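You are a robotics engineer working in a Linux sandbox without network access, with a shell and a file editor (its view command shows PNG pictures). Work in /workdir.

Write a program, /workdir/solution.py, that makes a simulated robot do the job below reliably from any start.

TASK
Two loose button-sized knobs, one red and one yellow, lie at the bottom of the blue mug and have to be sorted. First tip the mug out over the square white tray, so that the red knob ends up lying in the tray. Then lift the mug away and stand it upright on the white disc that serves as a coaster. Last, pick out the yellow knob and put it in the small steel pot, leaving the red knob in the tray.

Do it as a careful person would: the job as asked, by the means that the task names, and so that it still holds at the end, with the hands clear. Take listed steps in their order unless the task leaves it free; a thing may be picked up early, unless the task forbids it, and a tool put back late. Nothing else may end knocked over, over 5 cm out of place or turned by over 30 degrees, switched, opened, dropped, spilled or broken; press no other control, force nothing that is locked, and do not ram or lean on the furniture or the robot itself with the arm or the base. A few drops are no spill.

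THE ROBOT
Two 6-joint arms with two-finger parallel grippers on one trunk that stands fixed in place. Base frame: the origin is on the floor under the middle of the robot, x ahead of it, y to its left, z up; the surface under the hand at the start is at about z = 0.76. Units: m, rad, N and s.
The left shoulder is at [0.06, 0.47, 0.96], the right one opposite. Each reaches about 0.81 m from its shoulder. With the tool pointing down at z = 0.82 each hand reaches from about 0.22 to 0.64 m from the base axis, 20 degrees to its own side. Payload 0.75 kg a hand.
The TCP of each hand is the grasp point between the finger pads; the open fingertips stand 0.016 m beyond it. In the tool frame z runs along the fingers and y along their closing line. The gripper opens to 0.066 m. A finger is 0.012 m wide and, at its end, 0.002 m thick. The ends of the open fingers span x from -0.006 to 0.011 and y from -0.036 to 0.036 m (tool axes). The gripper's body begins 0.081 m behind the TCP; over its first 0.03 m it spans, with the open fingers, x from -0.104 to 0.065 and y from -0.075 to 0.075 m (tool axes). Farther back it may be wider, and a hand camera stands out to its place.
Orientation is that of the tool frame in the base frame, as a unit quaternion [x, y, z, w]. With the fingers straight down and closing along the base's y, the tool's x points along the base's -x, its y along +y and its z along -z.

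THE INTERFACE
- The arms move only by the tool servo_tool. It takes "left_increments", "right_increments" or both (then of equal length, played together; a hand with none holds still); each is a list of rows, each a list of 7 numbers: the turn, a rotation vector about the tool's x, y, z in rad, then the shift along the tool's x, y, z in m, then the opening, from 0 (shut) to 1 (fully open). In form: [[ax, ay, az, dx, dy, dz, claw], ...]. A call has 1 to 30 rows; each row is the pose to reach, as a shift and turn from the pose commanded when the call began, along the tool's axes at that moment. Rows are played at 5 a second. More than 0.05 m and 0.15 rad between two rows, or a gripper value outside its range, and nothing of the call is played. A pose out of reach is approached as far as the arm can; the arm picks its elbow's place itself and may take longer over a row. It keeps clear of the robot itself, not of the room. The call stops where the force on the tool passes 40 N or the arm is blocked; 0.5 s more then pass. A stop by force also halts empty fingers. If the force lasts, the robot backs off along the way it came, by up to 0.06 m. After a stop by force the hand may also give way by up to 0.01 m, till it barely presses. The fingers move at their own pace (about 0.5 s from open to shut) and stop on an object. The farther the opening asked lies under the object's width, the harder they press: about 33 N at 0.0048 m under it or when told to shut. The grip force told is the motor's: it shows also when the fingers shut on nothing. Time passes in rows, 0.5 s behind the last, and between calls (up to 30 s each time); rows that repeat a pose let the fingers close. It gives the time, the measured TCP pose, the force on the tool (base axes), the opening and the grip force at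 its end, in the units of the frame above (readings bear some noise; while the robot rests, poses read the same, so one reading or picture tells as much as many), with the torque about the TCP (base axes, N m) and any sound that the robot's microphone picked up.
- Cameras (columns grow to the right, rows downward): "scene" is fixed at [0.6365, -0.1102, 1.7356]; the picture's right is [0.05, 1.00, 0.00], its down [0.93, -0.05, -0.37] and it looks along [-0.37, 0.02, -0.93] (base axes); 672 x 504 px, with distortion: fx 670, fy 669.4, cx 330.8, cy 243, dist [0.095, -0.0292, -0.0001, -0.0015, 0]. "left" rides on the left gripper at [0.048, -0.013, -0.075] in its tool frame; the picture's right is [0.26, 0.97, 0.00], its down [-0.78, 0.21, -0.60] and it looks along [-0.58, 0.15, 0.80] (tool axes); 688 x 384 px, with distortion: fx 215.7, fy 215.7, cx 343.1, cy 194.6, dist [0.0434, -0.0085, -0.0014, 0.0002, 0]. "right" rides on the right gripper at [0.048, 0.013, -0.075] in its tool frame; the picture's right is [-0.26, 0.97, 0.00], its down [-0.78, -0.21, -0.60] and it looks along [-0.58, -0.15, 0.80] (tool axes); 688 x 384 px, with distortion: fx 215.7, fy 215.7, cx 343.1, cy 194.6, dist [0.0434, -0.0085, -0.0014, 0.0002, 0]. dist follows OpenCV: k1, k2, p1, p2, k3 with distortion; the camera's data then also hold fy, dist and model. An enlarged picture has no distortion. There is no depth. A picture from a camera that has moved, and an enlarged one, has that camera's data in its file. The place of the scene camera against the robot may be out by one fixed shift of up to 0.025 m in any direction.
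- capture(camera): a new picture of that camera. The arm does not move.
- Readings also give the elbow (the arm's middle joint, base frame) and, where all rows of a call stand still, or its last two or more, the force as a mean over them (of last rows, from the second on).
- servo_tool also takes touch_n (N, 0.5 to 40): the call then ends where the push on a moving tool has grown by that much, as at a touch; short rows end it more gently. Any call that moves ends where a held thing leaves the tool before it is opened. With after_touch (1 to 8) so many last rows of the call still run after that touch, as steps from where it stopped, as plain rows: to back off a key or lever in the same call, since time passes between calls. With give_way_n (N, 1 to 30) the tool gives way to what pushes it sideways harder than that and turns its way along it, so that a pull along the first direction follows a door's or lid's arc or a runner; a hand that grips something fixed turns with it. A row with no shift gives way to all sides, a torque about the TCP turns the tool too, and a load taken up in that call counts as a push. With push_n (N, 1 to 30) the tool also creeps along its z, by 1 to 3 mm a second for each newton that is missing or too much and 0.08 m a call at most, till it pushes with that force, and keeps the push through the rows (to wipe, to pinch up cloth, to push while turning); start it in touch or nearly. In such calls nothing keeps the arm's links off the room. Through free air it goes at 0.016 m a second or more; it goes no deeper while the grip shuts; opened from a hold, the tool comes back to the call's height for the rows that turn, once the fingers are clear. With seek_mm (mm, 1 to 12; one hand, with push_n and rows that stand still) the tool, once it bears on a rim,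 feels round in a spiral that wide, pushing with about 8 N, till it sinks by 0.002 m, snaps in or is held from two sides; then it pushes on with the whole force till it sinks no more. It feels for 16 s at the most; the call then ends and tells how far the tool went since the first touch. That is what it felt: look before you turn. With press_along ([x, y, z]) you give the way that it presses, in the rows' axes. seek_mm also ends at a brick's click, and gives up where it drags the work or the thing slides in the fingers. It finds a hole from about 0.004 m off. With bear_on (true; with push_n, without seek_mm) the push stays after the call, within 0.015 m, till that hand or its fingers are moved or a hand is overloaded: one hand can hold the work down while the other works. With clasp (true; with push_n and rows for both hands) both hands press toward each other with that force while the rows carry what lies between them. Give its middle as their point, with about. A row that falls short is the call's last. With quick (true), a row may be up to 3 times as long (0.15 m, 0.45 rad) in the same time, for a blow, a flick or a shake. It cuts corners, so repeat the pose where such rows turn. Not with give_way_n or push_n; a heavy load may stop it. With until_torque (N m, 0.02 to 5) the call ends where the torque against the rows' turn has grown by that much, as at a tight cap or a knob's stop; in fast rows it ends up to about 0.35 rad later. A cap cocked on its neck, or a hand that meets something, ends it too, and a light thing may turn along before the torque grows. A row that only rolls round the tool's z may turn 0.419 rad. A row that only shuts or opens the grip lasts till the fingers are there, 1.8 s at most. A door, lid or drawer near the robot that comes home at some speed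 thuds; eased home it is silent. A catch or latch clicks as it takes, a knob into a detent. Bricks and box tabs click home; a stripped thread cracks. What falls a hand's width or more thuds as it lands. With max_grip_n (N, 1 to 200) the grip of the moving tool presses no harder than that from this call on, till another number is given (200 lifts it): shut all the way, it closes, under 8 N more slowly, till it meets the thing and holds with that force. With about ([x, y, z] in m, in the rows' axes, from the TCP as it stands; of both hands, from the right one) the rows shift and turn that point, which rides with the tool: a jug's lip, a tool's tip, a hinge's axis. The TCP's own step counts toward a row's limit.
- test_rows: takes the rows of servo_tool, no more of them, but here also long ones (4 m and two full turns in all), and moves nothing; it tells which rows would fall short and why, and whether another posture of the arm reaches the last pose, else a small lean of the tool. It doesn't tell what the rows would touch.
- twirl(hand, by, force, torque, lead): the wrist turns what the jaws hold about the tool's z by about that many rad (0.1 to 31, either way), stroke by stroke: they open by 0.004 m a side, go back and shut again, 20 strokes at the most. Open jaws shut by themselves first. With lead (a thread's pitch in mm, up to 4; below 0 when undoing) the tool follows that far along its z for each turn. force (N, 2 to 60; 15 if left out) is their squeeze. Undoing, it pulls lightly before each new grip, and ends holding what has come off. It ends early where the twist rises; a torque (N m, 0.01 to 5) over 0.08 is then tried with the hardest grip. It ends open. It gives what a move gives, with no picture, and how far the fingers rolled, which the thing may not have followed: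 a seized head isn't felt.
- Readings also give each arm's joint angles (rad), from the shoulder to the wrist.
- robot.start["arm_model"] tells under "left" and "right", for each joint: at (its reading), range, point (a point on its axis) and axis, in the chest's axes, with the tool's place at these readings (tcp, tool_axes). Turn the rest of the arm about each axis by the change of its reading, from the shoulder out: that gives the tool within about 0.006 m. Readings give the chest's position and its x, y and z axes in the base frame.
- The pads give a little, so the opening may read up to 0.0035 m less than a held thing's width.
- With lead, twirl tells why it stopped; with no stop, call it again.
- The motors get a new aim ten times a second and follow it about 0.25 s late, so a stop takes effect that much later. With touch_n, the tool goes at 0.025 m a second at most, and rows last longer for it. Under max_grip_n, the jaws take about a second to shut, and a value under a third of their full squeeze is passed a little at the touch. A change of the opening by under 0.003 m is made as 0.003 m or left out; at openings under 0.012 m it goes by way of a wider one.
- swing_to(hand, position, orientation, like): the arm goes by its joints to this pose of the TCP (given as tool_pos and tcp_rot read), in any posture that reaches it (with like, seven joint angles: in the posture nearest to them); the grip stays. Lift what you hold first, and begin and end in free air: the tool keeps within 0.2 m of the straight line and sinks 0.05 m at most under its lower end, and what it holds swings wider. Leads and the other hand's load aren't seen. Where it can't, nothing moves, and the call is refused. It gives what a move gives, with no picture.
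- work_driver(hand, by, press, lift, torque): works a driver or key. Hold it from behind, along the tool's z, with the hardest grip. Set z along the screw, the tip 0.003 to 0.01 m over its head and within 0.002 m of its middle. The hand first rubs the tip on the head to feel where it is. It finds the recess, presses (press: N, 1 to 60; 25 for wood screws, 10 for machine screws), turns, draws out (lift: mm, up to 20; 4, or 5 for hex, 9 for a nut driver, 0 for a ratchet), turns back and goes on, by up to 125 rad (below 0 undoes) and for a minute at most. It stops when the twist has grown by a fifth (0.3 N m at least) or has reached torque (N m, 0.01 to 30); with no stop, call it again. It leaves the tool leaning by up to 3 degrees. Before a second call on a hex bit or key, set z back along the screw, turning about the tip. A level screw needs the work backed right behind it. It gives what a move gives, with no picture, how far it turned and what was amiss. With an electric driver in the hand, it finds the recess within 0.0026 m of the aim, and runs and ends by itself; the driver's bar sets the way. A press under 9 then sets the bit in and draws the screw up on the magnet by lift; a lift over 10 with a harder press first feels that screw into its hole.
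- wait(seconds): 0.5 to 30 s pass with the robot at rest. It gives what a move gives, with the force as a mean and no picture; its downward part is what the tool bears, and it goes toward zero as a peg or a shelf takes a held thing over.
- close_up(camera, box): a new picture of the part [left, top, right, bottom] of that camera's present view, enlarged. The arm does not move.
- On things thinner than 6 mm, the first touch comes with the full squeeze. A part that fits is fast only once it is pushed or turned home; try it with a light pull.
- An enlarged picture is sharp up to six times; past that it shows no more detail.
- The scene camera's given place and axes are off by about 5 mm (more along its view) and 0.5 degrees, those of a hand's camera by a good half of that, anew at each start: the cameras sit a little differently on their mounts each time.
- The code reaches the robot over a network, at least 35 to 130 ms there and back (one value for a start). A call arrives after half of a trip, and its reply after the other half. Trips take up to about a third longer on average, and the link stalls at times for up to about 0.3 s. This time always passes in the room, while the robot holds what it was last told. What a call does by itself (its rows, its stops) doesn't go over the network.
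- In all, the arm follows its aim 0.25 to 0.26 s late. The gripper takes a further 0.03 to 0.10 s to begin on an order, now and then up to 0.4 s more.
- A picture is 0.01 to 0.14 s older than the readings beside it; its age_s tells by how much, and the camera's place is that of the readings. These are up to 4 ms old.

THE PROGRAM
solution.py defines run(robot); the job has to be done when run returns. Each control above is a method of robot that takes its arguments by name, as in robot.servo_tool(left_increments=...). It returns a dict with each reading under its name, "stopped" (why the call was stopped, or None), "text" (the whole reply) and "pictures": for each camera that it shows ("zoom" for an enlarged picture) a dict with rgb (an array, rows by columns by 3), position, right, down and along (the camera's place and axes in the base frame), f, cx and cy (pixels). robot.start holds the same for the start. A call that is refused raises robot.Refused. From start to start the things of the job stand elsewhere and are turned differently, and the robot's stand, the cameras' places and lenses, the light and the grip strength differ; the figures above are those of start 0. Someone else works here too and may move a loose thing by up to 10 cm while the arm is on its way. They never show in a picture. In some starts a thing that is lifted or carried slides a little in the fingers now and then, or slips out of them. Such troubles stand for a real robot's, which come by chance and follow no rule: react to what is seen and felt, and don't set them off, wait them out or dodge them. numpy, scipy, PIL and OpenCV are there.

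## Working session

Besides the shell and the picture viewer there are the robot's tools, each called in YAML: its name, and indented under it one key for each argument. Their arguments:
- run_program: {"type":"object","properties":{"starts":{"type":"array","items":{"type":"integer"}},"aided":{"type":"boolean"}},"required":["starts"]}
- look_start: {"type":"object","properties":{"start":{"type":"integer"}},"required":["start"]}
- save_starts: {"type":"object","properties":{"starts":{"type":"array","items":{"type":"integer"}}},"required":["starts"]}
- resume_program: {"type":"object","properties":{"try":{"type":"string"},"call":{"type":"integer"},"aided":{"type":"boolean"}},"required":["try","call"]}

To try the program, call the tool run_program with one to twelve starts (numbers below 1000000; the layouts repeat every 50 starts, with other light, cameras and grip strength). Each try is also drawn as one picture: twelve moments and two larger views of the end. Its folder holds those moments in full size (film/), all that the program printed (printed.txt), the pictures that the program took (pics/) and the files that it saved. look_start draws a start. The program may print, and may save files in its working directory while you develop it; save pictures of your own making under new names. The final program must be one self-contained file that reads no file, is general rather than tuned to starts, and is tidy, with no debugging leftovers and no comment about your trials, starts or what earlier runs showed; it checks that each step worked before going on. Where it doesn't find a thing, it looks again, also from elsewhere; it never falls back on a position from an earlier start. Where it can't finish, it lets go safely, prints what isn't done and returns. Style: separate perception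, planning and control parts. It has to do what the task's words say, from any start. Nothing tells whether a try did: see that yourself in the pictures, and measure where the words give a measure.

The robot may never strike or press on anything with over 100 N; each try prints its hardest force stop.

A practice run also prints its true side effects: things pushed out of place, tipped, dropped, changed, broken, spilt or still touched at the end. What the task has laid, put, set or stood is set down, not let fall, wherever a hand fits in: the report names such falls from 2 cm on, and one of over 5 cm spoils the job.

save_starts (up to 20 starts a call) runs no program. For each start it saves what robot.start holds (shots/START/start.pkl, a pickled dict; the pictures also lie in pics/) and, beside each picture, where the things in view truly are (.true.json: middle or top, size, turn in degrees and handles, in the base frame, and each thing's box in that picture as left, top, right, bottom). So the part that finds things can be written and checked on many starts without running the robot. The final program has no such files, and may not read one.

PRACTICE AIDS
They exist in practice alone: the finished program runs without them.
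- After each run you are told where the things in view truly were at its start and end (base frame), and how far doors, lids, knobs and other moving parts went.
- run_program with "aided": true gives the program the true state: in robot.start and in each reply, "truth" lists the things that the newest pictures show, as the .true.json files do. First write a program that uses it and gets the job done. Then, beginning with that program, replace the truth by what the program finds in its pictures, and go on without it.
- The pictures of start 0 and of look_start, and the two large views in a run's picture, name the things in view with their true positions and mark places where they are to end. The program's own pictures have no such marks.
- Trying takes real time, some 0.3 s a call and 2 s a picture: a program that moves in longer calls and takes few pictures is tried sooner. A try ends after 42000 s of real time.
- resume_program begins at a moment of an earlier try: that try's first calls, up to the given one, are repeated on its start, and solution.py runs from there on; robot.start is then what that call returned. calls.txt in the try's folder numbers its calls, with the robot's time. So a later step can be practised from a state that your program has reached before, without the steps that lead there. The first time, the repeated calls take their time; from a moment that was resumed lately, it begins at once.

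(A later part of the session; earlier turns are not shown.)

```bash
cd /workdir; wc -l dev/src/*.py; cat dev/src/d_control.py
```

```text
   183 dev/src/a_base.py
   851 dev/src/b_view.py
   420 dev/src/c_plan.py
   184 dev/src/d_control.py
   603 dev/src/e_job.py
  2241 total
# ======================================================================================
# Control: the hands and the cameras
# ======================================================================================

# What a hand holds, and the tool's pose in that thing's frame.
Hold = namedtuple("Hold", "name grip")


def reading_of(reply, side):
    tool = pose(Rotation.from_quat(reply[side + "_tcp_rot"]).as_matrix(), reply[side + "_tool_pos"])
    return Reading(side, np.delete(reply[side + "_joint angles"], 2), tool, reply[side + "_width"])


class Hand:
    """One arm. Its methods take true poses and make up for the sag and friction of the soft joints."""

    def __init__(self, robot, world, side):
        self.robot, self.world, self.side = robot, world, side
        self.reading = reading_of(robot.start, side)
        self.aim = self.reading.tool
        self.opening = 1.0
        # The way each joint last moved, and what it has lagged beyond the expected drag.
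        self.sense, self.trim = np.zeros(6), np.zeros(6)
        self.hold = None

    @property
    def tool(self):
        return self.world.true_tool(self.side, self.reading.joints)

    @property
    def load(self):
        """The points of what it holds, in the tool's frame."""
        return self.hold and apply(inverse(self.hold.grip), MUG_POINTS if self.hold.name == "mug" else KNOB_POINTS)

    @property
    def points(self):
        return hand_points(max(self.reading.width, self.opening * FULL_OPENING), self.load)

    @property
    def slipped(self):
        return self.hold is not None and self.reading.width < (0.002 if self.hold.name == "mug" else 0.009)

    def bodies(self):
        """The arm's parts, each as points round a convex body."""
        elbow, wrist, _ = arm_chain(self.side, self.reading.joints)
        ball = lattice(np.full(3, -0.04), np.full(3, 0.04), 0.08)
        parts = [finger_points(self.reading.width), *HAND_PARTS]
        return ([apply(self.tool, part + 0.008 * unit(part - part.mean(axis=0))) for part in parts]
                + [np.vstack([a + ball, b + ball]) for a, b in ((SHOULDER[self.side], elbow), (elbow, wrist))])

    def command_for(self, joints):
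        """What the arm has to be told so that it comes to rest at these readings."""
        _, wrist, tool = arm_chain(self.side, joints)
        laden = self.hold is not None and self.hold.name == "mug"
        lever = level_length((wrist + tool[:3, 3]) / 2 - SHOULDER[self.side]) * (1 + 0.2 * laden)
        sag = np.array([0, -0.053 * lever, -0.0066 * (1 + laden), 0, 0, 0])
        friction = np.array([0.001, 0.04 * lever, 0.008, 0.002, 0.003, 0.002])
        return tool_at(self.side, joints + sag + friction * self.sense + self.trim)

    def play(self, aims):
        """Send poses, as the arm reads them, to the robot. Tells whether it went all the way."""
        stops = 0
        while aims:
            batch, aims = aims[:30], aims[30:]
            steps = [inverse(self.aim) @ aim for aim in batch]
            rows = [[*turn_vector(step[:3, :3]).tolist(), *step[:3, 3].tolist(), self.opening] for step in steps]
            reply = self.robot.servo_tool(**{self.side + "_increments": rows})
            halted = reply["stopped"] or "out of reach" in reply["text"]
            self.reading = reading_of(reply, self.side)
            self.aim = self.reading.tool if halted else batch[-1]
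            if self.slipped:
                self.trim = np.zeros(6)
                raise Setback("the %s slipped from the fingers" % self.hold.name)
            if halted:
                stops += 1
                if stops > 2 or "force" not in (reply["stopped"] or ""):
                    self.trim = np.zeros(6)
                    return False
                # In a stretched arm the joints' friction alone can read as the force limit.
                reached = np.argmin([distance_between(self.aim, aim) for aim in batch])
                aims = between(self.aim, batch[reached], 0.045, 0.145) + batch[reached + 1:] + aims
        return True

    def follow(self, path, step=0.03, angle=0.14):
        """Move along straight lines through true poses, by at most `step` and `angle` a row."""
        joints = turning_point = self.reading.joints
        aims, last = [self.aim], self.tool
        for goal in path:
            for tool in between(last, goal, step, angle):
                joints = self.world.joints_for(self.side, tool, joints)
                if joints is None:
                    return False
                moves = np.abs(joints - turning_point) > 0.003
                self.sense = np.where(moves, np.sign(joints - turning_point), self.sense)
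                turning_point = np.where(moves, joints, turning_point)
                aims += between(aims[-1], self.command_for(joints), 0.045, 0.145)
            last = goal
        return self.play(aims[1:] + aims[-1:])

    def settle(self, goal, within, tries=5):
        """Correct what lag is left till the tool is at the goal. For free air only."""
        untried = self.trim
        for _ in range(tries):
            error = twist_between(self.tool, goal)
            if np.linalg.norm(error[3:]) < within and np.linalg.norm(error[:3]) < 0.03:
                return True
            joints = self.world.joints_for(self.side, goal, self.reading.joints)
            if joints is None:
                return False
            self.trim = (self.trim + 0.6 * (joints - self.reading.joints)).clip(-0.06, 0.06)
            if not self.follow([goal]):
                return False
        if np.linalg.norm((self.tool - goal)[:3, 3]) < within + 0.004:
            return True
        # Something is in the way, so this was no lag.
        self.trim = untried
        return False

    def move(self, path, within=None, **pace):
        """Follow a path that has to be there and to be gone in full; `within` is how near to come to its end."""
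        if not (path and self.follow(path, **pace) and (within is None or self.settle(path[-1], within))):
            raise Setback("the %s arm can't get there" % self.side)

    def relax(self):
        """Stop pressing on whatever the hand has met."""
        self.sense = np.zeros(6)
        aim = self.command_for(self.reading.joints)
        self.play(between(self.aim, aim, 0.045, 0.145))

    def grip(self, width):
        """Open or shut the fingers to a width; returns the width they come to."""
        self.opening = float(np.clip(width / FULL_OPENING, 0, 1))
        self.play([self.aim] * 3)
        return self.reading.width


class Cameras:
    """Takes pictures, blanks out the arms in them, and passes what they show to the world."""

    def __init__(self, robot, world, hands):
        self.robot, self.world, self.hands = robot, world, hands

    def picture(self, name, box=None):
        if box is None:
            picture = self.robot.capture(camera=name)["pictures"][name]
        else:
            picture = self.robot.close_up(camera=name, box=box)["pictures"]["zoom"]
        return View(picture, self.hands[name].reading if name in self.hands else None)

    def view(self, name, box=None):
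        view = self.picture(name, box)
        if view.reading:
            view.hide_fingers(self.world.mount(view))
        return view

    def without_arms(self, view):
        camera = self.world.camera(view)
        for hand in self.hands.values():
            if view.reading is not hand.reading:
                for body in hand.bodies():
                    view.hide(body, camera)
            if hand.hold:
                view.hide(apply(hand.tool, hand.load), camera)
        return view

    def look(self, name, *wanted):
        """Update the world from a new picture; returns the names of what it showed."""
        return self.world.observe(self.without_arms(self.view(name)), wanted)

    def zoom(self, name, points):
        """Update the world from a new picture, and enlarge what it shows round these points; None if it doesn't."""
        view = self.without_arms(self.view(name))
        self.world.observe(view)
        reach = np.vstack([points + 0.018 * corner for corner in (X + Z, Y + Z, -X, -Y)])
        pixels = view.project(reach, self.world.camera(view))
        low, high = np.maximum(pixels.min(axis=0), 0), np.minimum(pixels.max(axis=0), view.size - 1)
        return self.view(name, np.r_[low, high].astype(int).tolist()) if (high - low).min() > 20 else None

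    def knobs_in(self, name, area):
        """The knobs that a camera sees in the area that `area()` gives."""
        view = self.zoom(name, area().spots) if len(area().spots) else None
        return find_knobs(self.without_arms(view), self.world.camera(view), area()) if view else []
```

```bash
cd /workdir; cat dev/src/c_plan.py
```

```text
# ======================================================================================
# Planning: the room as obstacles, ways through it, grips and places
# ======================================================================================

# Joint ranges, a little inside the true ones and away from a straight elbow or wrist.
LOWEST = np.array([-2.9, -1.7, 0.42, -2.9, 0.3, -2.9])
HIGHEST = np.array([2.9, 1.15, 2.95, 2.9, 2.1, 2.9])
# The devices behind the things, and the robot's own platform.
DEVICE_TOP, PLATFORM_FRONT, PLATFORM_TOP = 0.838, 0.19, 0.835
RIM_DEPTH, RIM_OPENING, SLANT_STEP = 0.02, 0.034, 0.16
# Where the mug's wall can be pinched: the azimuth from its handle, and which finger is outside.
RIM_PLACES = list(itertools.product(np.radians(np.arange(60, 301, 15)), (1, -1)))

Obstacle = namedtuple("Obstacle", "top distance")
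Pinch = namedtuple("Pinch", "axes offset opening")


def lattice(low, high, spacing=0.015):
    """Points on the surface of a box."""
    axes = [np.linspace(a, b, int(np.ceil((b - a) / spacing)) + 1) for a, b in zip(low, high)]
    points = np.array(list(itertools.product(*axes)))
    return points[(np.isclose(points, low) | np.isclose(points, high)).any(axis=1)]


# Finger rail, hand camera, the bracket opposite it, and the housing, in the tool's frame.
HAND_PARTS = [lattice((-0.037, -0.075, -0.118), (0.031, 0.075, -0.098)),
              lattice((0.034, -0.027, -0.105), (0.063, 0.027, -0.078)),
              lattice((-0.12, -0.023, -0.15), (-0.04, 0.023, -0.103)),
              lattice((-0.035, -0.032, -0.17), (0.03, 0.032, -0.12))]


def finger_points(width):
    levels = np.linspace(FINGER[0, 0], FINGER[-1, 0], 16)
    sections = np.array([np.interp(-levels, -FINGER[:, 0], values) for values in FINGER.T]).T
    return np.vstack([finger_corners(width, sign, sections) for sign in (1, -1)])


def hand_points(width, load=None):
    """The hand, and the points of what it holds, in the tool's frame."""
    return np.vstack([finger_points(width), *HAND_PARTS] + ([] if load is None else [load]))


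def round_obstacle(centre, radius, top):
    return Obstacle(top, lambda p: level_length(p - centre) - radius)


class Room:
    """The obstacles as they stand now: shapes on the table, each up to its top."""

    def __init__(self, world, without=()):
        self.world = world
        tray = inverse(world.thing("tray"))
        wall = (TRAY_HALF + TRAY_INNER) / 2

        def beyond_wall(points):
            return np.abs(apply(tray, points)[:, :2]).max(axis=1) - wall

        self.floors = [Obstacle(TABLE, lambda p: -np.ones(len(p))), Obstacle(TABLE + TRAY_FLOOR, beyond_wall)]
        self.obstacles = [Obstacle(TABLE + TRAY_HEIGHT, lambda p: np.abs(beyond_wall(p)) - (TRAY_HALF - wall)),
                          Obstacle(DEVICE_TOP, lambda p: world.free_span[1] - p[:, 0]),
                          Obstacle(PLATFORM_TOP, lambda p: p[:, 0] - PLATFORM_FRONT)]
        if "pot" not in without:
            self.obstacles.append(round_obstacle(world.place("pot"), POT_RADIUS + 0.001, TABLE + POT_HEIGHT))
        if "mug" in world.known and "mug" not in without:
            mug = world.thing("mug")
            middle, body, handle = apply(mug, MUG_HEIGHT / 2 * Z), apply(mug, MUG_BODY), apply(mug, HANDLE)
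            self.obstacles += [round_obstacle(middle, level_length(body - middle).max(), body[:, 2].max()),
                               round_obstacle(middle + 0.055 * mug[:3, 0], 0.021, handle[:, 2].max() + 0.007)]
        self.obstacles += [round_obstacle(knob.centre, KNOB_RADIUS + 0.001, knob.centre[2] + KNOB_RADIUS)
                           for knob in world.knobs if knob not in without]

    @staticmethod
    def spheres(side, tool, points):
        """Centres and radii that cover the hand's points, the wrist and the forearm."""
        options = postures(side, tool)
        wrist = tool[:3, 3] - HAND_LENGTH * tool[:3, 2]
        elbow = arm_chain(side, options[0])[0] if options else wrist
        arm = wrist + np.linspace(0, 0.6, 7)[:, None] * (elbow - wrist)
        return np.vstack([apply(tool, points), arm]), np.r_[np.zeros(len(points)), np.full(len(arm), 0.04)]

    def gap(self, centres, radii=0.0):
        """The least distance of spheres from the obstacles; the floors don't count."""
        gaps = []
        for top, distance in self.obstacles:
            beside, above = distance(centres), centres[:, 2] - top
            outside, inside = np.hypot(beside.clip(0), above.clip(0)), np.maximum(beside, above).clip(None, 0)
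            gaps.append((outside + inside - radii).min())
        return min(gaps)

    def clearance(self, side, tool, points):
        return self.gap(*self.spheres(side, tool, points))

    def lowest(self, side, tool, points, margin):
        """The lowest height of the tool at which everything stays `margin` away from obstacles and floors."""
        centres, radii = self.spheres(side, tool, points)
        rise = -np.inf
        for top, distance in self.floors + self.obstacles:
            square = (radii + margin) ** 2 - distance(centres).clip(0) ** 2
            rise = np.max((top + np.sqrt(square.clip(0)) - centres[:, 2])[square > 0], initial=rise)
        return tool[2, 3] + rise

    def raised(self, side, path, points, margin, slope=0.012):
        """The path, lifted where it comes too near anything, with ramps before and behind."""
        heights = np.array([max(tool[2, 3], self.lowest(side, tool, points, margin)) for tool in path])
        rises = heights - [tool[2, 3] for tool in path]
        index = np.arange(len(path))
        rises = (rises - slope * (np.abs(index[:, None] - index) - 1).clip(0)).max(axis=1)
        return [shifted(tool, rise * Z) for tool, rise in zip(path, rises)]


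def within_limits(joints):
    return joints is not None and bool(((joints > LOWEST) & (joints < HIGHEST)).all())


def usual_joints(world, side, tool):
    """The joint readings for a true pose of the tool, with the wrist bent the usual way; None if out of reach."""
    options = postures(side, tool)
    return world.joints_for(side, tool, options[0]) if options else None


def posture(world, side, tool):
    """The same, if the joints stay well within their ranges."""
    joints = usual_joints(world, side, tool)
    return joints if within_limits(joints) else None


def strain(joints):
    """A measure that rises from 0 as the joints come near their limits."""
    return np.square((1 - np.minimum(joints - LOWEST, HIGHEST - joints) / 0.5).clip(0)).sum()


def track(world, side, path):
    """The postures along a path; None if it leaves the arm's reach or a joint would have to jump."""
    result = []
    for tool in path:
        result.append(posture(world, side, tool))
        if result[-1] is None or np.abs(result[-1] - result[-2:][0]).max() > 0.7:
            return None
    return result


def transit(room, side, start, goal, points, margin):
    """A way between two poses, lifted over what stands between; None if there is none.

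    The joints lead the tool's turn. Its way is straight if the arm allows, and else led by the joints too.
    """
    world = room.world
    ends = [usual_joints(world, side, tool) for tool in (start, goal)]
    if ends[0] is None or ends[1] is None:
        return None
    count = int(max(2, np.abs(ends[1] - ends[0]).max() / 0.13, np.linalg.norm((goal - start)[:3, 3]) / 0.02))
    for straight in ([0, 1, 2], [2]):
        path = []
        for share in np.linspace(0, 1, count + 1):
            tool = world.true_tool(side, ends[0] + share * (ends[1] - ends[0]))
            tool[straight, 3] = (start + share * (goal - start))[straight, 3]
            path.append(tool)
        path = room.raised(side, path, points, margin) + [goal]
        if all(world.joints_for(side, tool, ends[0]) is not None for tool in path) and track(world, side, path[3:]):
            return path
    return None


def backed(tool, distance):
    return shifted(tool, -distance * tool[:3, 2])


def vantages(world, side, target, distance):
    """Poses from which the hand's camera has a clear view of a point, the steepest first."""
    outward = bearing(target - SHOULDER[side])
    choices = itertools.product((-0.15, 0.1, 0.35, 0.6), (0, 0.6, -0.6))
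    for lean, swerve in sorted(choices, key=lambda choice: choice[0] + 0.3 * abs(choice[1])):
        axes = pointing(outward + swerve, lean)
        tool = pose(axes, target - axes @ (CAMERA_IN_TOOL + distance * unit(np.array([-0.2, 0, 1]))))
        joints = posture(world, side, tool)
        if joints is not None and joints[2] > LOWEST[2] + 0.15:
            yield tool


def rim_grip(azimuth, sign, slant=0.0):
    """A pinch of the mug's wall, as the tool's pose in the mug's frame. With a slant the fingers come from outside."""
    outward, half = heading(azimuth), (RIM_DEPTH + FINGERTIP[2]) / 2
    axes = turn(slant * np.cross(Z, outward)) @ np.c_[np.cross(sign * outward, -Z), sign * outward, -Z]
    middle = (MUG_RADIUS - 0.0025) * outward + (MUG_HEIGHT - half) * Z
    return pose(axes, middle + (half * np.cos(slant) - FINGERTIP[2]) * axes[:, 2])


def rim_grip_cost(room, side, mug, grip, above=0.07):
    """How awkward it is to take or leave the mug so; infinite if it can't be done."""
    tool = mug @ grip
    joints = [posture(room.world, side, backed(tool, distance)) for distance in (0, above)]
    gap = room.clearance(side, tool, hand_points(RIM_OPENING)) if joints[0] is not None and joints[1] is not None else 0
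    return strain(joints[1]) + 3 * max(0, 1 - gap / 0.025) ** 2 if gap > 0.004 else np.inf


def ranked(options):
    """From pairs of cost and choice, the possible choices, the cheapest first."""
    return [choice for cost, choice in sorted(options, key=lambda option: option[0]) if np.isfinite(cost)]


def plan_rim_grips(room, side):
    """Ways to take the standing mug, the best first."""
    mug = room.world.thing("mug")
    grips = [rim_grip(*place) for place in RIM_PLACES]
    return ranked((rim_grip_cost(room, side, mug, grip) + 0.3 * grip[0, 3] / MUG_RADIUS, grip) for grip in grips)


def rim_span(slant):
    """How much wider the fingers have to stand to take the mug's wall at a slant."""
    return (RIM_DEPTH + FINGERTIP[2]) * np.sin(slant)


def raising_steps(mug, place, slant):
    """The tool's poses and openings that rock the fallen mug on its foot, from a slanted pinch to a straight one."""
    foot = apply(mug, ring(MUG_RADIUS, 0, 24)[0])
    pivot, hinge = pose(None, foot[foot[:, 2].argmin()]), mug[:3, :3] @ np.cross(Z, heading(place[0]))
    steps = []
    for rest in np.arange(slant, -0.01, -SLANT_STEP):
        rocked = pivot @ pose(turn((slant - rest) * hinge)) @ inverse(pivot) @ mug
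        steps.append((rocked @ rim_grip(*place, rest), 2 * MUG_WALL + rim_span(rest)))
    return steps


def plan_raisings(room):
    """Ways to take the fallen mug by the upper part of its rim, the best first: the side, the place and the slant."""
    mug, options = room.world.thing("mug"), []
    for side, place, slant in itertools.product(SHOULDER, RIM_PLACES, np.arange(7) * SLANT_STEP):
        uppermost = heading(place[0]) @ unit(mug[2, :3] * [1, 1, 0])
        if uppermost > 0.6:
            path = [tool for tool, _ in raising_steps(mug, place, slant)]
            approach, points = backed(path[0], 0.075), hand_points(RIM_OPENING + rim_span(slant))
            joints = track(room.world, side, [approach, *path, shifted(path[-1], 0.03 * Z)])
            if joints and all(room.lowest(side, tool, points, 0.008) < tool[2, 3] for tool in (approach, path[0])):
                cost = (slant / 0.5) ** 2 + 6 * (1 - uppermost) + max(map(strain, joints))
                options.append((cost, (side, place, slant)))
    return ranked(options)


def plan_swivels(room):
    """Ways to turn the fallen mug's mouth toward an arm, with open fingers pressed astride it: side and path."""
    mug, options = room.world.thing("mug"), []
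    middle = apply(mug, MUG_HEIGHT / 2 * Z)
    tips = middle + np.sqrt(MUG_RADIUS ** 2 - (FULL_OPENING / 2) ** 2) * Z
    inward = (room.world.place("tray") - middle) * [1, 1, 0]
    inward *= min(1.0, 0.03 / np.linalg.norm(inward))
    azimuths = bearing(mug[:3, 2]) + np.array([0, np.pi])
    for side, angle, azimuth, lean in itertools.product(SHOULDER, (1.2, -1.2), azimuths, (0, 0.3, -0.3, 0.6, -0.6)):
        path = [backed(pose(pointing(azimuth + share * angle, lean), tips + share * inward), FINGERTIP[2])
                for share in np.linspace(0, 1, 7)]
        joints = track(room.world, side, [backed(path[0], 0.05)] + path)
        if joints and min(room.clearance(side, tool, hand_points(FULL_OPENING)) for tool in path) > 0.005:
            facing = max(unit(shoulder - middle) @ turn(Z * angle) @ mug[:3, 2] for shoulder in SHOULDER.values())
            options.append((lean ** 2 + max(map(strain, joints)) - 3 * facing, (side, path)))
    return ranked(options)


def plan_handover(room):
    """Free spots, in the tray or beside it, where both hands reach the mug, the best first."""
    world, options = room.world, []
    foot = ring(MUG_RADIUS, 0, 20)[0]
    for x, y in itertools.product(np.arange(0.28, 0.46, 0.01), np.arange(-0.12, 0.14, 0.01)):
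        spot = np.array([x, y, world.level([x, y])])
        gap = min(room.gap(spot + foot), level_length(spot - world.place("disc")) - DISC_RADIUS - MUG_RADIUS)
        if gap > 0.012 and (spot[2] > TABLE or x > world.free_span[0] + MUG_RADIUS):
            reach = np.array([level_length(spot - shoulder) for shoulder in SHOULDER.values()])
            stretch = np.square((reach - [0.5, 0.52]).clip(0) / 0.05).sum()
            options.append((stretch + np.square(max(0, 0.045 - gap) / 0.015), spot))
    return ranked(options)[:60:4]


def plan_set_down(room, side, start, grip, spot, margin):
    """A low way to stand the held mug on a spot: the path to above it, and the mug's pose there."""
    points, options = hand_points(MUG_WALL, apply(inverse(grip), MUG_POINTS)), []
    for yaw in np.arange(24) * np.pi / 12:
        mug = upright(spot, yaw)
        gap = room.gap(apply(mug, MUG_POINTS))
        cost = rim_grip_cost(room, side, mug, grip, 0.05) + 3 * max(0, 1 - gap / 0.025) ** 2 if gap > 0.004 else np.inf
        options.append((cost + 0.15 * angle_between(start, mug @ grip), (cost, mug)))
    ways = []
    for cost, mug in ranked(options)[:10]:
        path = transit(room, side, start, backed(mug @ grip, 0.03), points, margin)
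        if path:
            ways.append((cost + 0.01 * len(path) + 20 * max(step[2, 3] - path[-1][2, 3] for step in path), (path, mug)))
    return ranked(ways)[0] if ways else None


def tipped(grip, direction, tilt, lip):
    """The tool's pose with the mug's pinched side uppermost, its foot toward `direction` and its lip at a point."""
    azimuth = bearing(grip[:3, 3])
    axes = turn(Z * direction) @ turn(-Y * tilt) @ turn(-Z * azimuth)
    return pose(axes, lip - axes @ (MUG_HEIGHT * Z - MUG_RADIUS * heading(azimuth))) @ grip


def plan_tipping(room, side, start, grip, further=0.0):
    """A way to tip the held mug out low over the tray, in three parts: into line, up to level, and beyond.

    The last part goes on by the angle `further`, as far as the arm allows.
    """
    world, points = room.world, hand_points(MUG_WALL, apply(inverse(grip), MUG_POINTS))
    tray, margin = world.thing("tray"), 0.011
    level, pouring, steepest = np.radians([96, 106, 120])

    def low(direction, tilt, lip, margin):
        tool = tipped(grip, direction, tilt, lip)
        for _ in range(2):
            tool[2, 3] = room.lowest(side, tool, points, margin)
        return tool

    options = []
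    for u, v, direction in itertools.product(*[np.linspace(-0.06, 0.06, 7)] * 2, np.radians(np.arange(-180, 180, 10))):
        lip = apply(tray, np.array([u, v, 0.05]))
        if np.cos(direction - bearing(lip - SHOULDER[side])) < 0:
            continue
        tool = tipped(grip, direction, pouring, lip)
        joints = posture(world, side, tool)
        if joints is not None:
            height = low(direction, pouring, lip, margin)[2, 3] - tool[2, 3]
            # The knobs shoot on beyond the lip; they should come down in the middle of the tray.
            miss = level_length(lip - 0.045 * heading(direction) - tray[:3, 3])
            options.append((height / 0.01 + (miss / 0.035) ** 2 + strain(joints), (direction, lip)))
    for direction, lip in ranked(options)[:60]:
        tilts = np.arange(level, steepest + further, 0.035)
        beyond = [low(direction, tilt, lip, margin) for tilt in tilts]
        while tilts[len(beyond) - 1] > steepest and not track(world, side, beyond):
            beyond.pop()
        wrists = [backed(tool, HAND_LENGTH)[:3, 3] for tool in (start, beyond[0])]
        tilting = []
        for share in np.linspace(0, 1, 25):
            tool = tipped(grip, direction, share * level, lip)
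            tool[:2, 3] = (wrists[0] + share * (wrists[1] - wrists[0]) + HAND_LENGTH * tool[:3, 2])[:2]
            tool[2, 3] = room.lowest(side, tool, points, 0.028 - 0.012 * share ** 4)
            tilting.append(tool)
        tilting = room.raised(side, tilting, points, 0.016)
        if track(world, side, tilting + beyond):
            lining_up = transit(room, side, start, tilting[0], points, 0.02)
            if lining_up:
                return lining_up, tilting, beyond
    return None


def knob_pinch(knob, axes, offset):
    """The tool's pose with its fingertips just off the floor on both sides of a knob, `offset` along its x."""
    middle = knob.centre + offset * axes[:, 0]
    beyond = (middle[2] - knob.points[:, 2].min() - 0.003 - TIP_HALF_WIDTH * abs(axes[2, 0])) / -axes[2, 2]
    return pose(axes, middle + axes @ (beyond * Z - FINGERTIP))


def tool_axes(world, side, point):
    """The tool's axes with which a hand can come straight down to a point, or leaning, and their cost."""
    for azimuth, lean in itertools.product(np.arange(24) * np.pi / 12, (0, 0.22, -0.22, 0.45, -0.45, 0.65)):
        tool = pose(pointing(azimuth, lean), point)
        joints = [posture(world, side, backed(tool, distance)) for distance in (0.005, 0.07)]
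        if joints[0] is not None and joints[1] is not None:
            yield tool[:3, :3], 0.7 * strain(joints[0]) + (lean / 0.5) ** 2 + 0.05 * abs(joints[0][5])


def plan_knob_pinches(room, side, knob):
    """Ways to pinch a knob, as the tool's axes, its offset and the opening, the best first."""
    options = []
    for axes, cost in tool_axes(room.world, side, knob.centre):
        # A knob on its side is best taken by its flanks or by its ends.
        cost += 4 * (knob.place[:3, 2] @ axes[:, 1] * knob.place[:3, 2] @ np.cross(axes[:, 1], Z)) ** 2
        width = 2 * np.abs((knob.points - knob.centre) @ axes[:, 1]).max()
        for offset, play in itertools.product((0, 0.003, -0.003), (0.007, 0.004)):
            opening = width + 2 * play
            tool, points = knob_pinch(knob, axes, offset), np.vstack([hand_points(opening), finger_points(width)])
            gap = min(room.clearance(side, backed(tool, distance), points) for distance in (0, 0.02))
            if gap > 0.001:
                tightness = max(0, 1 - min(gap, play) / 0.007) ** 2
                options.append((cost + 0.3 * (offset != 0) + 4 * tightness, Pinch(axes, offset, opening)))
    return ranked(options)


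def plan_drags(room, side, knob):
    """Ways to pull a knob into the open with shut fingertips on its top: the tool's first and last pose."""
    top = np.r_[knob.centre[:2], knob.points[:, 2].max()]
    low = np.r_[knob.centre[:2], knob.points[:, 2].min()]
    pulls = [0.03 * heading(angle) for angle in np.arange(16) * np.pi / 8]
    pull = max(pulls, key=lambda pull: sum(room.gap((low + share * pull)[None]) for share in (0.2, 0.5, 1)))
    options = []
    for axes, cost in tool_axes(room.world, side, top):
        tool = pose(axes, top - axes @ FINGERTIP + TIP_HALF_WIDTH * abs(axes[2, 0]) * Z)
        gap = min(room.clearance(side, shifted(tool, share * pull), hand_points(0)) for share in (0, 1))
        if gap > 0.001 and posture(room.world, side, shifted(tool, pull)) is not None:
            options.append((3 * cost + 3 * max(0, 1 - gap / 0.007) ** 2, (tool, shifted(tool, pull))))
    return ranked(options)


def plan_clear_spots(room):
    """Spots on the tray's floor that are clear all round and that both hands reach, the best first."""
    options = []
    for spot in room.world.inside("tray").spots[::17]:
        reach = max(level_length(spot - shoulder) for shoulder in SHOULDER.values())
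        options.append((reach / 0.05 + (max(0, 0.06 - room.gap(spot[None])) / 0.012) ** 2, spot))
    return ranked(options)


def plan_lowering(room, side, start, point, points, hover):
    """A way to bring the tool to `hover` over a point, fingers down: the path, and the tool's pose at the point."""
    options = [(cost + 0.1 * angle_between(start, axes) + 30 * (1 + axes[2, 2]), pose(axes, point))
               for axes, cost in tool_axes(room.world, side, point)]
    for tool in ranked(options)[:12]:
        path = transit(room, side, start, shifted(tool, hover * Z), points, 0.015)
        if path:
            return path, tool
    return None


def plan_showing(room, side, start, points, eye):
    """A way to turn the fingertips toward an eye, low over the tray."""
    options = []
    for azimuth, lean, roll in itertools.product(np.arange(12) * np.pi / 6, (1.3, 1.5, 1.7), np.arange(4) * np.pi / 2):
        tool = pose(pointing(azimuth, lean) @ turn(Z * roll), room.world.place("tray") + 0.1 * Z)
        tool[2, 3] = room.lowest(side, tool, points, 0.025)
        facing, joints = tool[:3, 2] @ unit(eye - tool[:3, 3]), posture(room.world, side, tool)
        if facing > 0.3 and joints is not None:
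            options.append((strain(joints) + 10 * tool[2, 3] - 3 * facing, tool))
    paths = (transit(room, side, start, tool, points, 0.02) for tool in ranked(options))
    return next((path for path in paths if path), None)
```

```bash
cd /workdir; sed -n 1,330p dev/src/e_job.py
```

```text
# ======================================================================================
# The job
# ======================================================================================

# The tool's height over the table at which the fingers still clear the pot's rim.
POT_DEPTH = 0.049
# The least difference in yellowness that tells the knobs apart, in square millimetres.
CLEAR_COLOUR = 20


class Job:
    """The steps of the job. Each looks before it acts and checks what came of it."""

    def __init__(self, robot):
        self.robot, self.world = robot, World()
        self.hands = {side: Hand(robot, self.world, side) for side in SHOULDER}
        self.left, self.right = self.hands["left"], self.hands["right"]
        self.cameras = Cameras(robot, self.world, self.hands)
        self.steps = {"find the things": self.survey, "tip the mug out over the tray": self.tip_mug,
                      "stand the mug on the disc": self.rest_mug, "put the yellow knob in the pot": self.sort_knobs}
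        self.to_do = list(self.steps)
        # The way back from pouring, which the next step begins with.
        self.way_back = []
        self.mug_tipped, self.pourings = False, 0

    def work(self):
        setbacks = 0
        while self.to_do:
            try:
                self.steps[self.to_do[0]]()
                del self.to_do[0]
            except Setback as setback:
                setbacks += 1
                if setbacks > 14:
                    raise
                print("Trying again: %s." % setback)
                self.recover()

    def go_back(self, step, reason):
        """Take the job up again at an earlier step."""
        self.to_do = list(self.steps)[list(self.steps.values()).index(step):]
        raise Setback(reason)

    def recover(self):
        """Take account of what has slipped, and draw the empty hands back."""
        for hand in self.hands.values():
            if hand.slipped:
                if hand.hold.name == "mug":
                    self.leave_mug(hand, 0.03)
                hand.hold = None
            if hand.hold is None:
                if hand.tool[2, 3] < TABLE + 0.16:
                    hand.follow([shifted(backed(hand.tool, 0.04), 0.03 * Z)], step=0.015)
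                self.park(hand)

    def give_up(self):
        """Set down whatever is still held, and draw the hands back."""
        for hand in self.hands.values():
            if hand.hold and not hand.slipped:
                if hand.hold.name == "mug":
                    self.set_mug_aside(hand)
                else:
                    self.lay_knob(hand, 0.0)
        self.recover()

    # ---- moving and looking ----

    @staticmethod
    def lookout(side, x=0.23, y=0.32, z=1.17, lean=0.2, inward=0.3):
        """A pose high on a hand's own side, from which its camera overlooks the table."""
        sign = np.sign(SHOULDER[side][1])
        return pose(pointing(-sign * inward, lean), [x, sign * y, z])

    def way(self, hand, goal, margin=0.025):
        return transit(Room(self.world), hand.side, hand.tool, goal, hand.points, margin)

    def travel(self, hand, goal):
        path = self.way(hand, goal)
        return path is not None and hand.follow(path, step=0.04)

    def park(self, hand):
        hand.opening = 0.0 if hand.hold else 1.0
        goal = self.lookout(hand.side)
        if np.linalg.norm((hand.tool - goal)[:3, 3]) > 0.05 and not self.travel(hand, goal):
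            hand.follow([shifted(hand.tool, 0.1 * Z), goal])

    def make_room(self, hand):
        """Get the other arm out of this one's way."""
        self.park(self.left if hand is self.right else self.right)

    def survey(self):
        """Find all four things, from as many places as it takes."""
        for hand in self.hands.values():
            hand.follow([self.lookout(hand.side)], step=0.04)
        for place in (None, (0.26, 0.2, 1.12, 0.15, 0.0), (0.3, 0.36, 1.08, 0.0, 0.6), (0.22, 0.25, 1.2, 0.35, -0.2)):
            for name in ("right", "left", "scene") if place else ("scene", "right", "left"):
                if place and name in self.hands:
                    self.hands[name].follow([self.lookout(name, *place)], step=0.04)
                self.cameras.look(name, *self.unconfirmed())
            if place and not self.unconfirmed():
                break
        if self.world.known != set(OUTLINES):
            raise Failure("not found: " + ", ".join(sorted(set(OUTLINES) - self.world.known)))
        for name in self.unconfirmed():
            self.locate(self.nearer_hand(self.world.place(name)), name)
        self.world.widen_free_span()
        for hand in (self.left, self.right):
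            self.calibrate(hand)

    def calibrate(self, hand):
        """Let a hand's camera see its fingertips before the tray's white floor."""
        for choice in range(3):
            self.confirm("tray", self.others(hand), np.inf)
            tray = self.world.place("tray")
            target = tray + 0.05 * heading(bearing(SHOULDER[hand.side] - tray))
            if self.overlook(hand, target, 0.15, choice) and self.world.fit_fingers(self.cameras.picture(hand.side)):
                return

    def unconfirmed(self):
        return [name for name in OUTLINES if not self.world.confirmed(name)]

    def overlook(self, hand, target, distance, choice=0):
        """Bring a point before a hand's camera; tells whether that could be done."""
        self.make_room(hand)
        hand.opening = 1.0
        options = list(vantages(self.world, hand.side, target, distance))
        return bool(options) and self.travel(hand, options[choice % len(options)])

    def locate(self, hand, name, distance=0.3):
        """Bring a thing before a hand's camera, looking from elsewhere if it isn't where it was."""
        turn_seen = name != "mug"
        for attempt in range(6):
            target = self.world.place(name) + 0.04 * Z
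            arrived = self.overlook(hand, target, distance + 0.02 * attempt, attempt)
            seen = self.cameras.look(hand.side, name) if arrived else set()
            turn_seen |= "turn" in seen
            if not (name in seen and turn_seen):
                for other in self.others(hand):
                    turn_seen |= "turn" in self.cameras.look(other, *({name} - seen))
            if name in seen and turn_seen and level_length(self.world.place(name) - target) < 0.04:
                return
        raise Failure("the %s can't be found" % name)

    def others(self, hand):
        """The cameras that a hand doesn't carry."""
        return ["scene"] + [side for side in self.hands if side != hand.side]

    def confirm(self, name, cameras, within=0.015):
        """Make sure, with as many of these cameras as it takes, that a thing hasn't been moved."""
        before = self.world.place(name)
        for camera in cameras:
            if name in self.cameras.look(camera, name) and self.world.confirmed(name):
                break
        if np.linalg.norm(self.world.place(name) - before) > within:
            raise Setback("the %s has been moved" % name)

    # ---- the mug ----

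    def take_mug(self, hand, suits):
        """Pinch the mug's wall, by a grip that suits, and lift it a little."""
        self.locate(hand, "mug")
        self.world.widen_free_span()
        grip = self.mug_grip(hand, suits)
        if grip is None:
            raise Setback("the %s hand can't reach the mug" % hand.side)
        self.lift_mug(hand, self.close_in(hand, grip, RIM_OPENING), grip)

    def lift_mug(self, hand, tool, grip):
        self.world.mug_handled = True
        if not 0.002 < hand.grip(0) < 0.009:
            hand.grip(RIM_OPENING)
            raise Setback("the fingers missed the mug's wall")
        self.world.known.discard("mug")
        hand.hold = Hold("mug", grip)
        hand.move([shifted(tool, 0.03 * Z)], step=0.008)

    def mug_grip(self, hand, suits):
        room = Room(self.world, without=["mug"])
        grips = [] if self.world.mug_fallen else plan_rim_grips(room, hand.side)
        return next((grip for grip in grips if suits(room, grip)), None)

    def close_in(self, hand, grip, opening):
        """Bring the fingers astride the mug's wall, watching that it stays where it was. Returns the tool's pose."""
        planned = self.world.thing("mug")
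        hand.opening = opening / FULL_OPENING
        for height in (0.075, 0.05):
            goal = backed(self.world.thing("mug") @ grip, height)
            hand.move(self.way(hand, goal) if height > 0.06 else [goal], 0.004)
            seen = self.cameras.look(hand.side)
            shift = twist_between(planned, self.world.thing("mug"))
            moved = np.linalg.norm(shift[3:]) > 0.02 or np.linalg.norm(shift[:3]) > 0.3
            if moved or ("mug" not in seen and height < 0.06):
                raise Setback("the mug is not where it was")
        tool = self.world.thing("mug") @ grip
        hand.move([backed(tool, 0.05)], 0.0025)
        hand.move([tool], step=0.012)
        hand.settle(tool, 0.003, tries=2)
        return tool

    def check_hold(self, hand):
        """See how the mug sits in the fingers now; tells whether it is still held deep."""
        view = self.cameras.view(hand.side)
        grip = held_mug(view, self.world.mount(view), hand.hold.grip)
        if grip is not None:
            hand.hold = Hold("mug", grip)
        return grip is not None and grip[2, 3] < MUG_HEIGHT - 0.4 * RIM_DEPTH

    def leave_mug(self, hand, spread):
        """Take the mug to stand where the hand has last held it."""
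        mug = hand.tool @ inverse(hand.hold.grip)
        standing = upright(apply(mug, MUG_HEIGHT / 2 * Z), bearing(mug[:3, 0]))
        self.world.assume("mug", standing, [spread, spread, 25 * spread])
        hand.hold = None

    def stand_mug(self, hand, spots, before_landing):
        """Carry the mug low to the first of these spots that allows it, set it down there and rise out of it."""
        self.check_hold(hand)
        room, choices = Room(self.world), itertools.product(spots, (0.02, 0.008))
        ways = (plan_set_down(room, hand.side, hand.tool, hand.hold.grip, spot, margin) for spot, margin in choices)
        way = next(filter(None, ways), None)
        if way is None:
            raise Failure("there is no way to set the mug down")
        path, mug = way
        hand.move(path, step=0.02, angle=0.1)
        before_landing()
        self.check_hold(hand)
        tool = mug @ hand.hold.grip
        hand.move([backed(tool, 0.025)], 0.003)
        hand.move([backed(tool, 0.01)], step=0.007)
        hand.follow([backed(tool, -0.008)], step=0.004)
        hand.relax()
        self.leave_mug(hand, 0.006)
        hand.grip(RIM_OPENING)
        hand.follow([backed(hand.tool, 0.065)], step=0.015)

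    def set_mug_aside(self, hand):
        """Stand the held mug on a free spot that both hands reach or, failing that, where it is."""
        cameras = self.others(hand)
        self.confirm("tray", cameras, np.inf)
        for camera in cameras if self.mug_tipped else []:
            self.spot_knobs(camera, lambda: self.world.inside("tray"))
        foot = (hand.tool @ inverse(hand.hold.grip))[:2, 3]
        spots = plan_handover(Room(self.world)) + [np.r_[foot, self.world.level(foot)]]
        self.stand_mug(hand, spots, lambda: self.confirm("tray", cameras))

    def raise_mug(self):
        """Take the fallen mug by its rim and stand it up. If no hand reaches its mouth, turn that round instead."""
        options = plan_raisings(Room(self.world, without=["mug"]))
        if not options:
            return self.swivel_mug()
        side, place, slant = options[0]
        hand = self.hands[side]
        self.make_room(hand)
        self.close_in(hand, rim_grip(*place, slant), RIM_OPENING + rim_span(slant))
        for tool, width in raising_steps(self.world.thing("mug"), place, slant):
            hand.move([tool], step=0.006)
            hand.grip(width)
        self.lift_mug(hand, tool, rim_grip(*place))
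        self.set_mug_aside(hand)

    def swivel_mug(self):
        options = plan_swivels(Room(self.world, without=["mug"]))
        if not options:
            raise Failure("the fallen mug can't be reached")
        side, path = options[0]
        hand = self.hands[side]
        self.make_room(hand)
        hand.opening = 1.0
        hand.move(self.way(hand, backed(path[0], 0.05)), 0.003)
        self.confirm("mug", [side])
        hand.move([shifted(tool, -0.012 * Z) for tool in path], step=0.008, angle=0.06)
        hand.move([shifted(path[-1], 0.05 * Z)], step=0.012)
        motion = path[-1] @ inverse(path[0])
        self.world.assume("mug", motion @ self.world.thing("mug"))

    def recover_mug(self):
        """See where the mug has got to, and stand it up if it has fallen over."""
        for _ in range(5):
            self.locate(self.nearer_hand(self.world.place("mug")), "mug")
            if not self.world.mug_fallen:
                return
            self.raise_mug()
        raise Failure("the mug can't be stood up")

    def hold_mug(self, suits=lambda room, grip: True):
        """Have the mug in the left hand. If that can't reach it, the right hand first brings it nearer."""
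        if self.left.hold:
            return
        if self.world.mug_handled and not self.right.hold:
            self.recover_mug()
        if self.right.hold or self.mug_grip(self.left, suits) is None:
            if not self.right.hold:
                self.take_mug(self.right, lambda room, grip: True)
            self.set_mug_aside(self.right)
        self.take_mug(self.left, suits)

    def ask_for_new_grip(self, hand):
        self.set_mug_aside(hand)
        raise Setback("the mug needs a new grip")

    def tip_mug(self):
        def allows_tipping(room, grip):
            return plan_tipping(room, "left", backed(self.world.thing("mug") @ grip, 0.03), grip)

        hand = self.left
        self.hold_mug(allows_tipping)
        self.confirm("tray", self.others(hand), np.inf)
        # A knob that has stayed in the mug needs a steeper slope.
        further = 0.2 * min(self.pourings, 2)
        plan = self.check_hold(hand) and plan_tipping(Room(self.world), hand.side, hand.tool, hand.hold.grip, further)
        if not plan:
            self.ask_for_new_grip(hand)
        lining_up, tilting, beyond = plan
        hand.move(lining_up, step=0.02, angle=0.1)
        self.confirm("tray", self.others(hand))
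        if not self.check_hold(hand):
            self.ask_for_new_grip(hand)
        self.mug_tipped = True
        hand.move(tilting, step=0.015, angle=0.055)
        hand.settle(tilting[-1], 0.004)
        hand.move(beyond[:8], angle=0.012)
        hand.move(beyond[8:], angle=0.03)
        self.robot.wait(seconds=1.0)
        self.pourings += 1
        self.way_back = [shifted(tool, 0.015 * Z) for tool in (tilting + beyond)[::-1]]

    def view_tray_from_right(self):
        """The pose farthest from the left arm in which the right hand's camera overlooks the tray."""
        options = vantages(self.world, "right", self.world.place("tray") + 0.1 * Z, 0.28)
        return min(options, key=lambda tool: tool[1, 3], default=self.lookout("right"))
```

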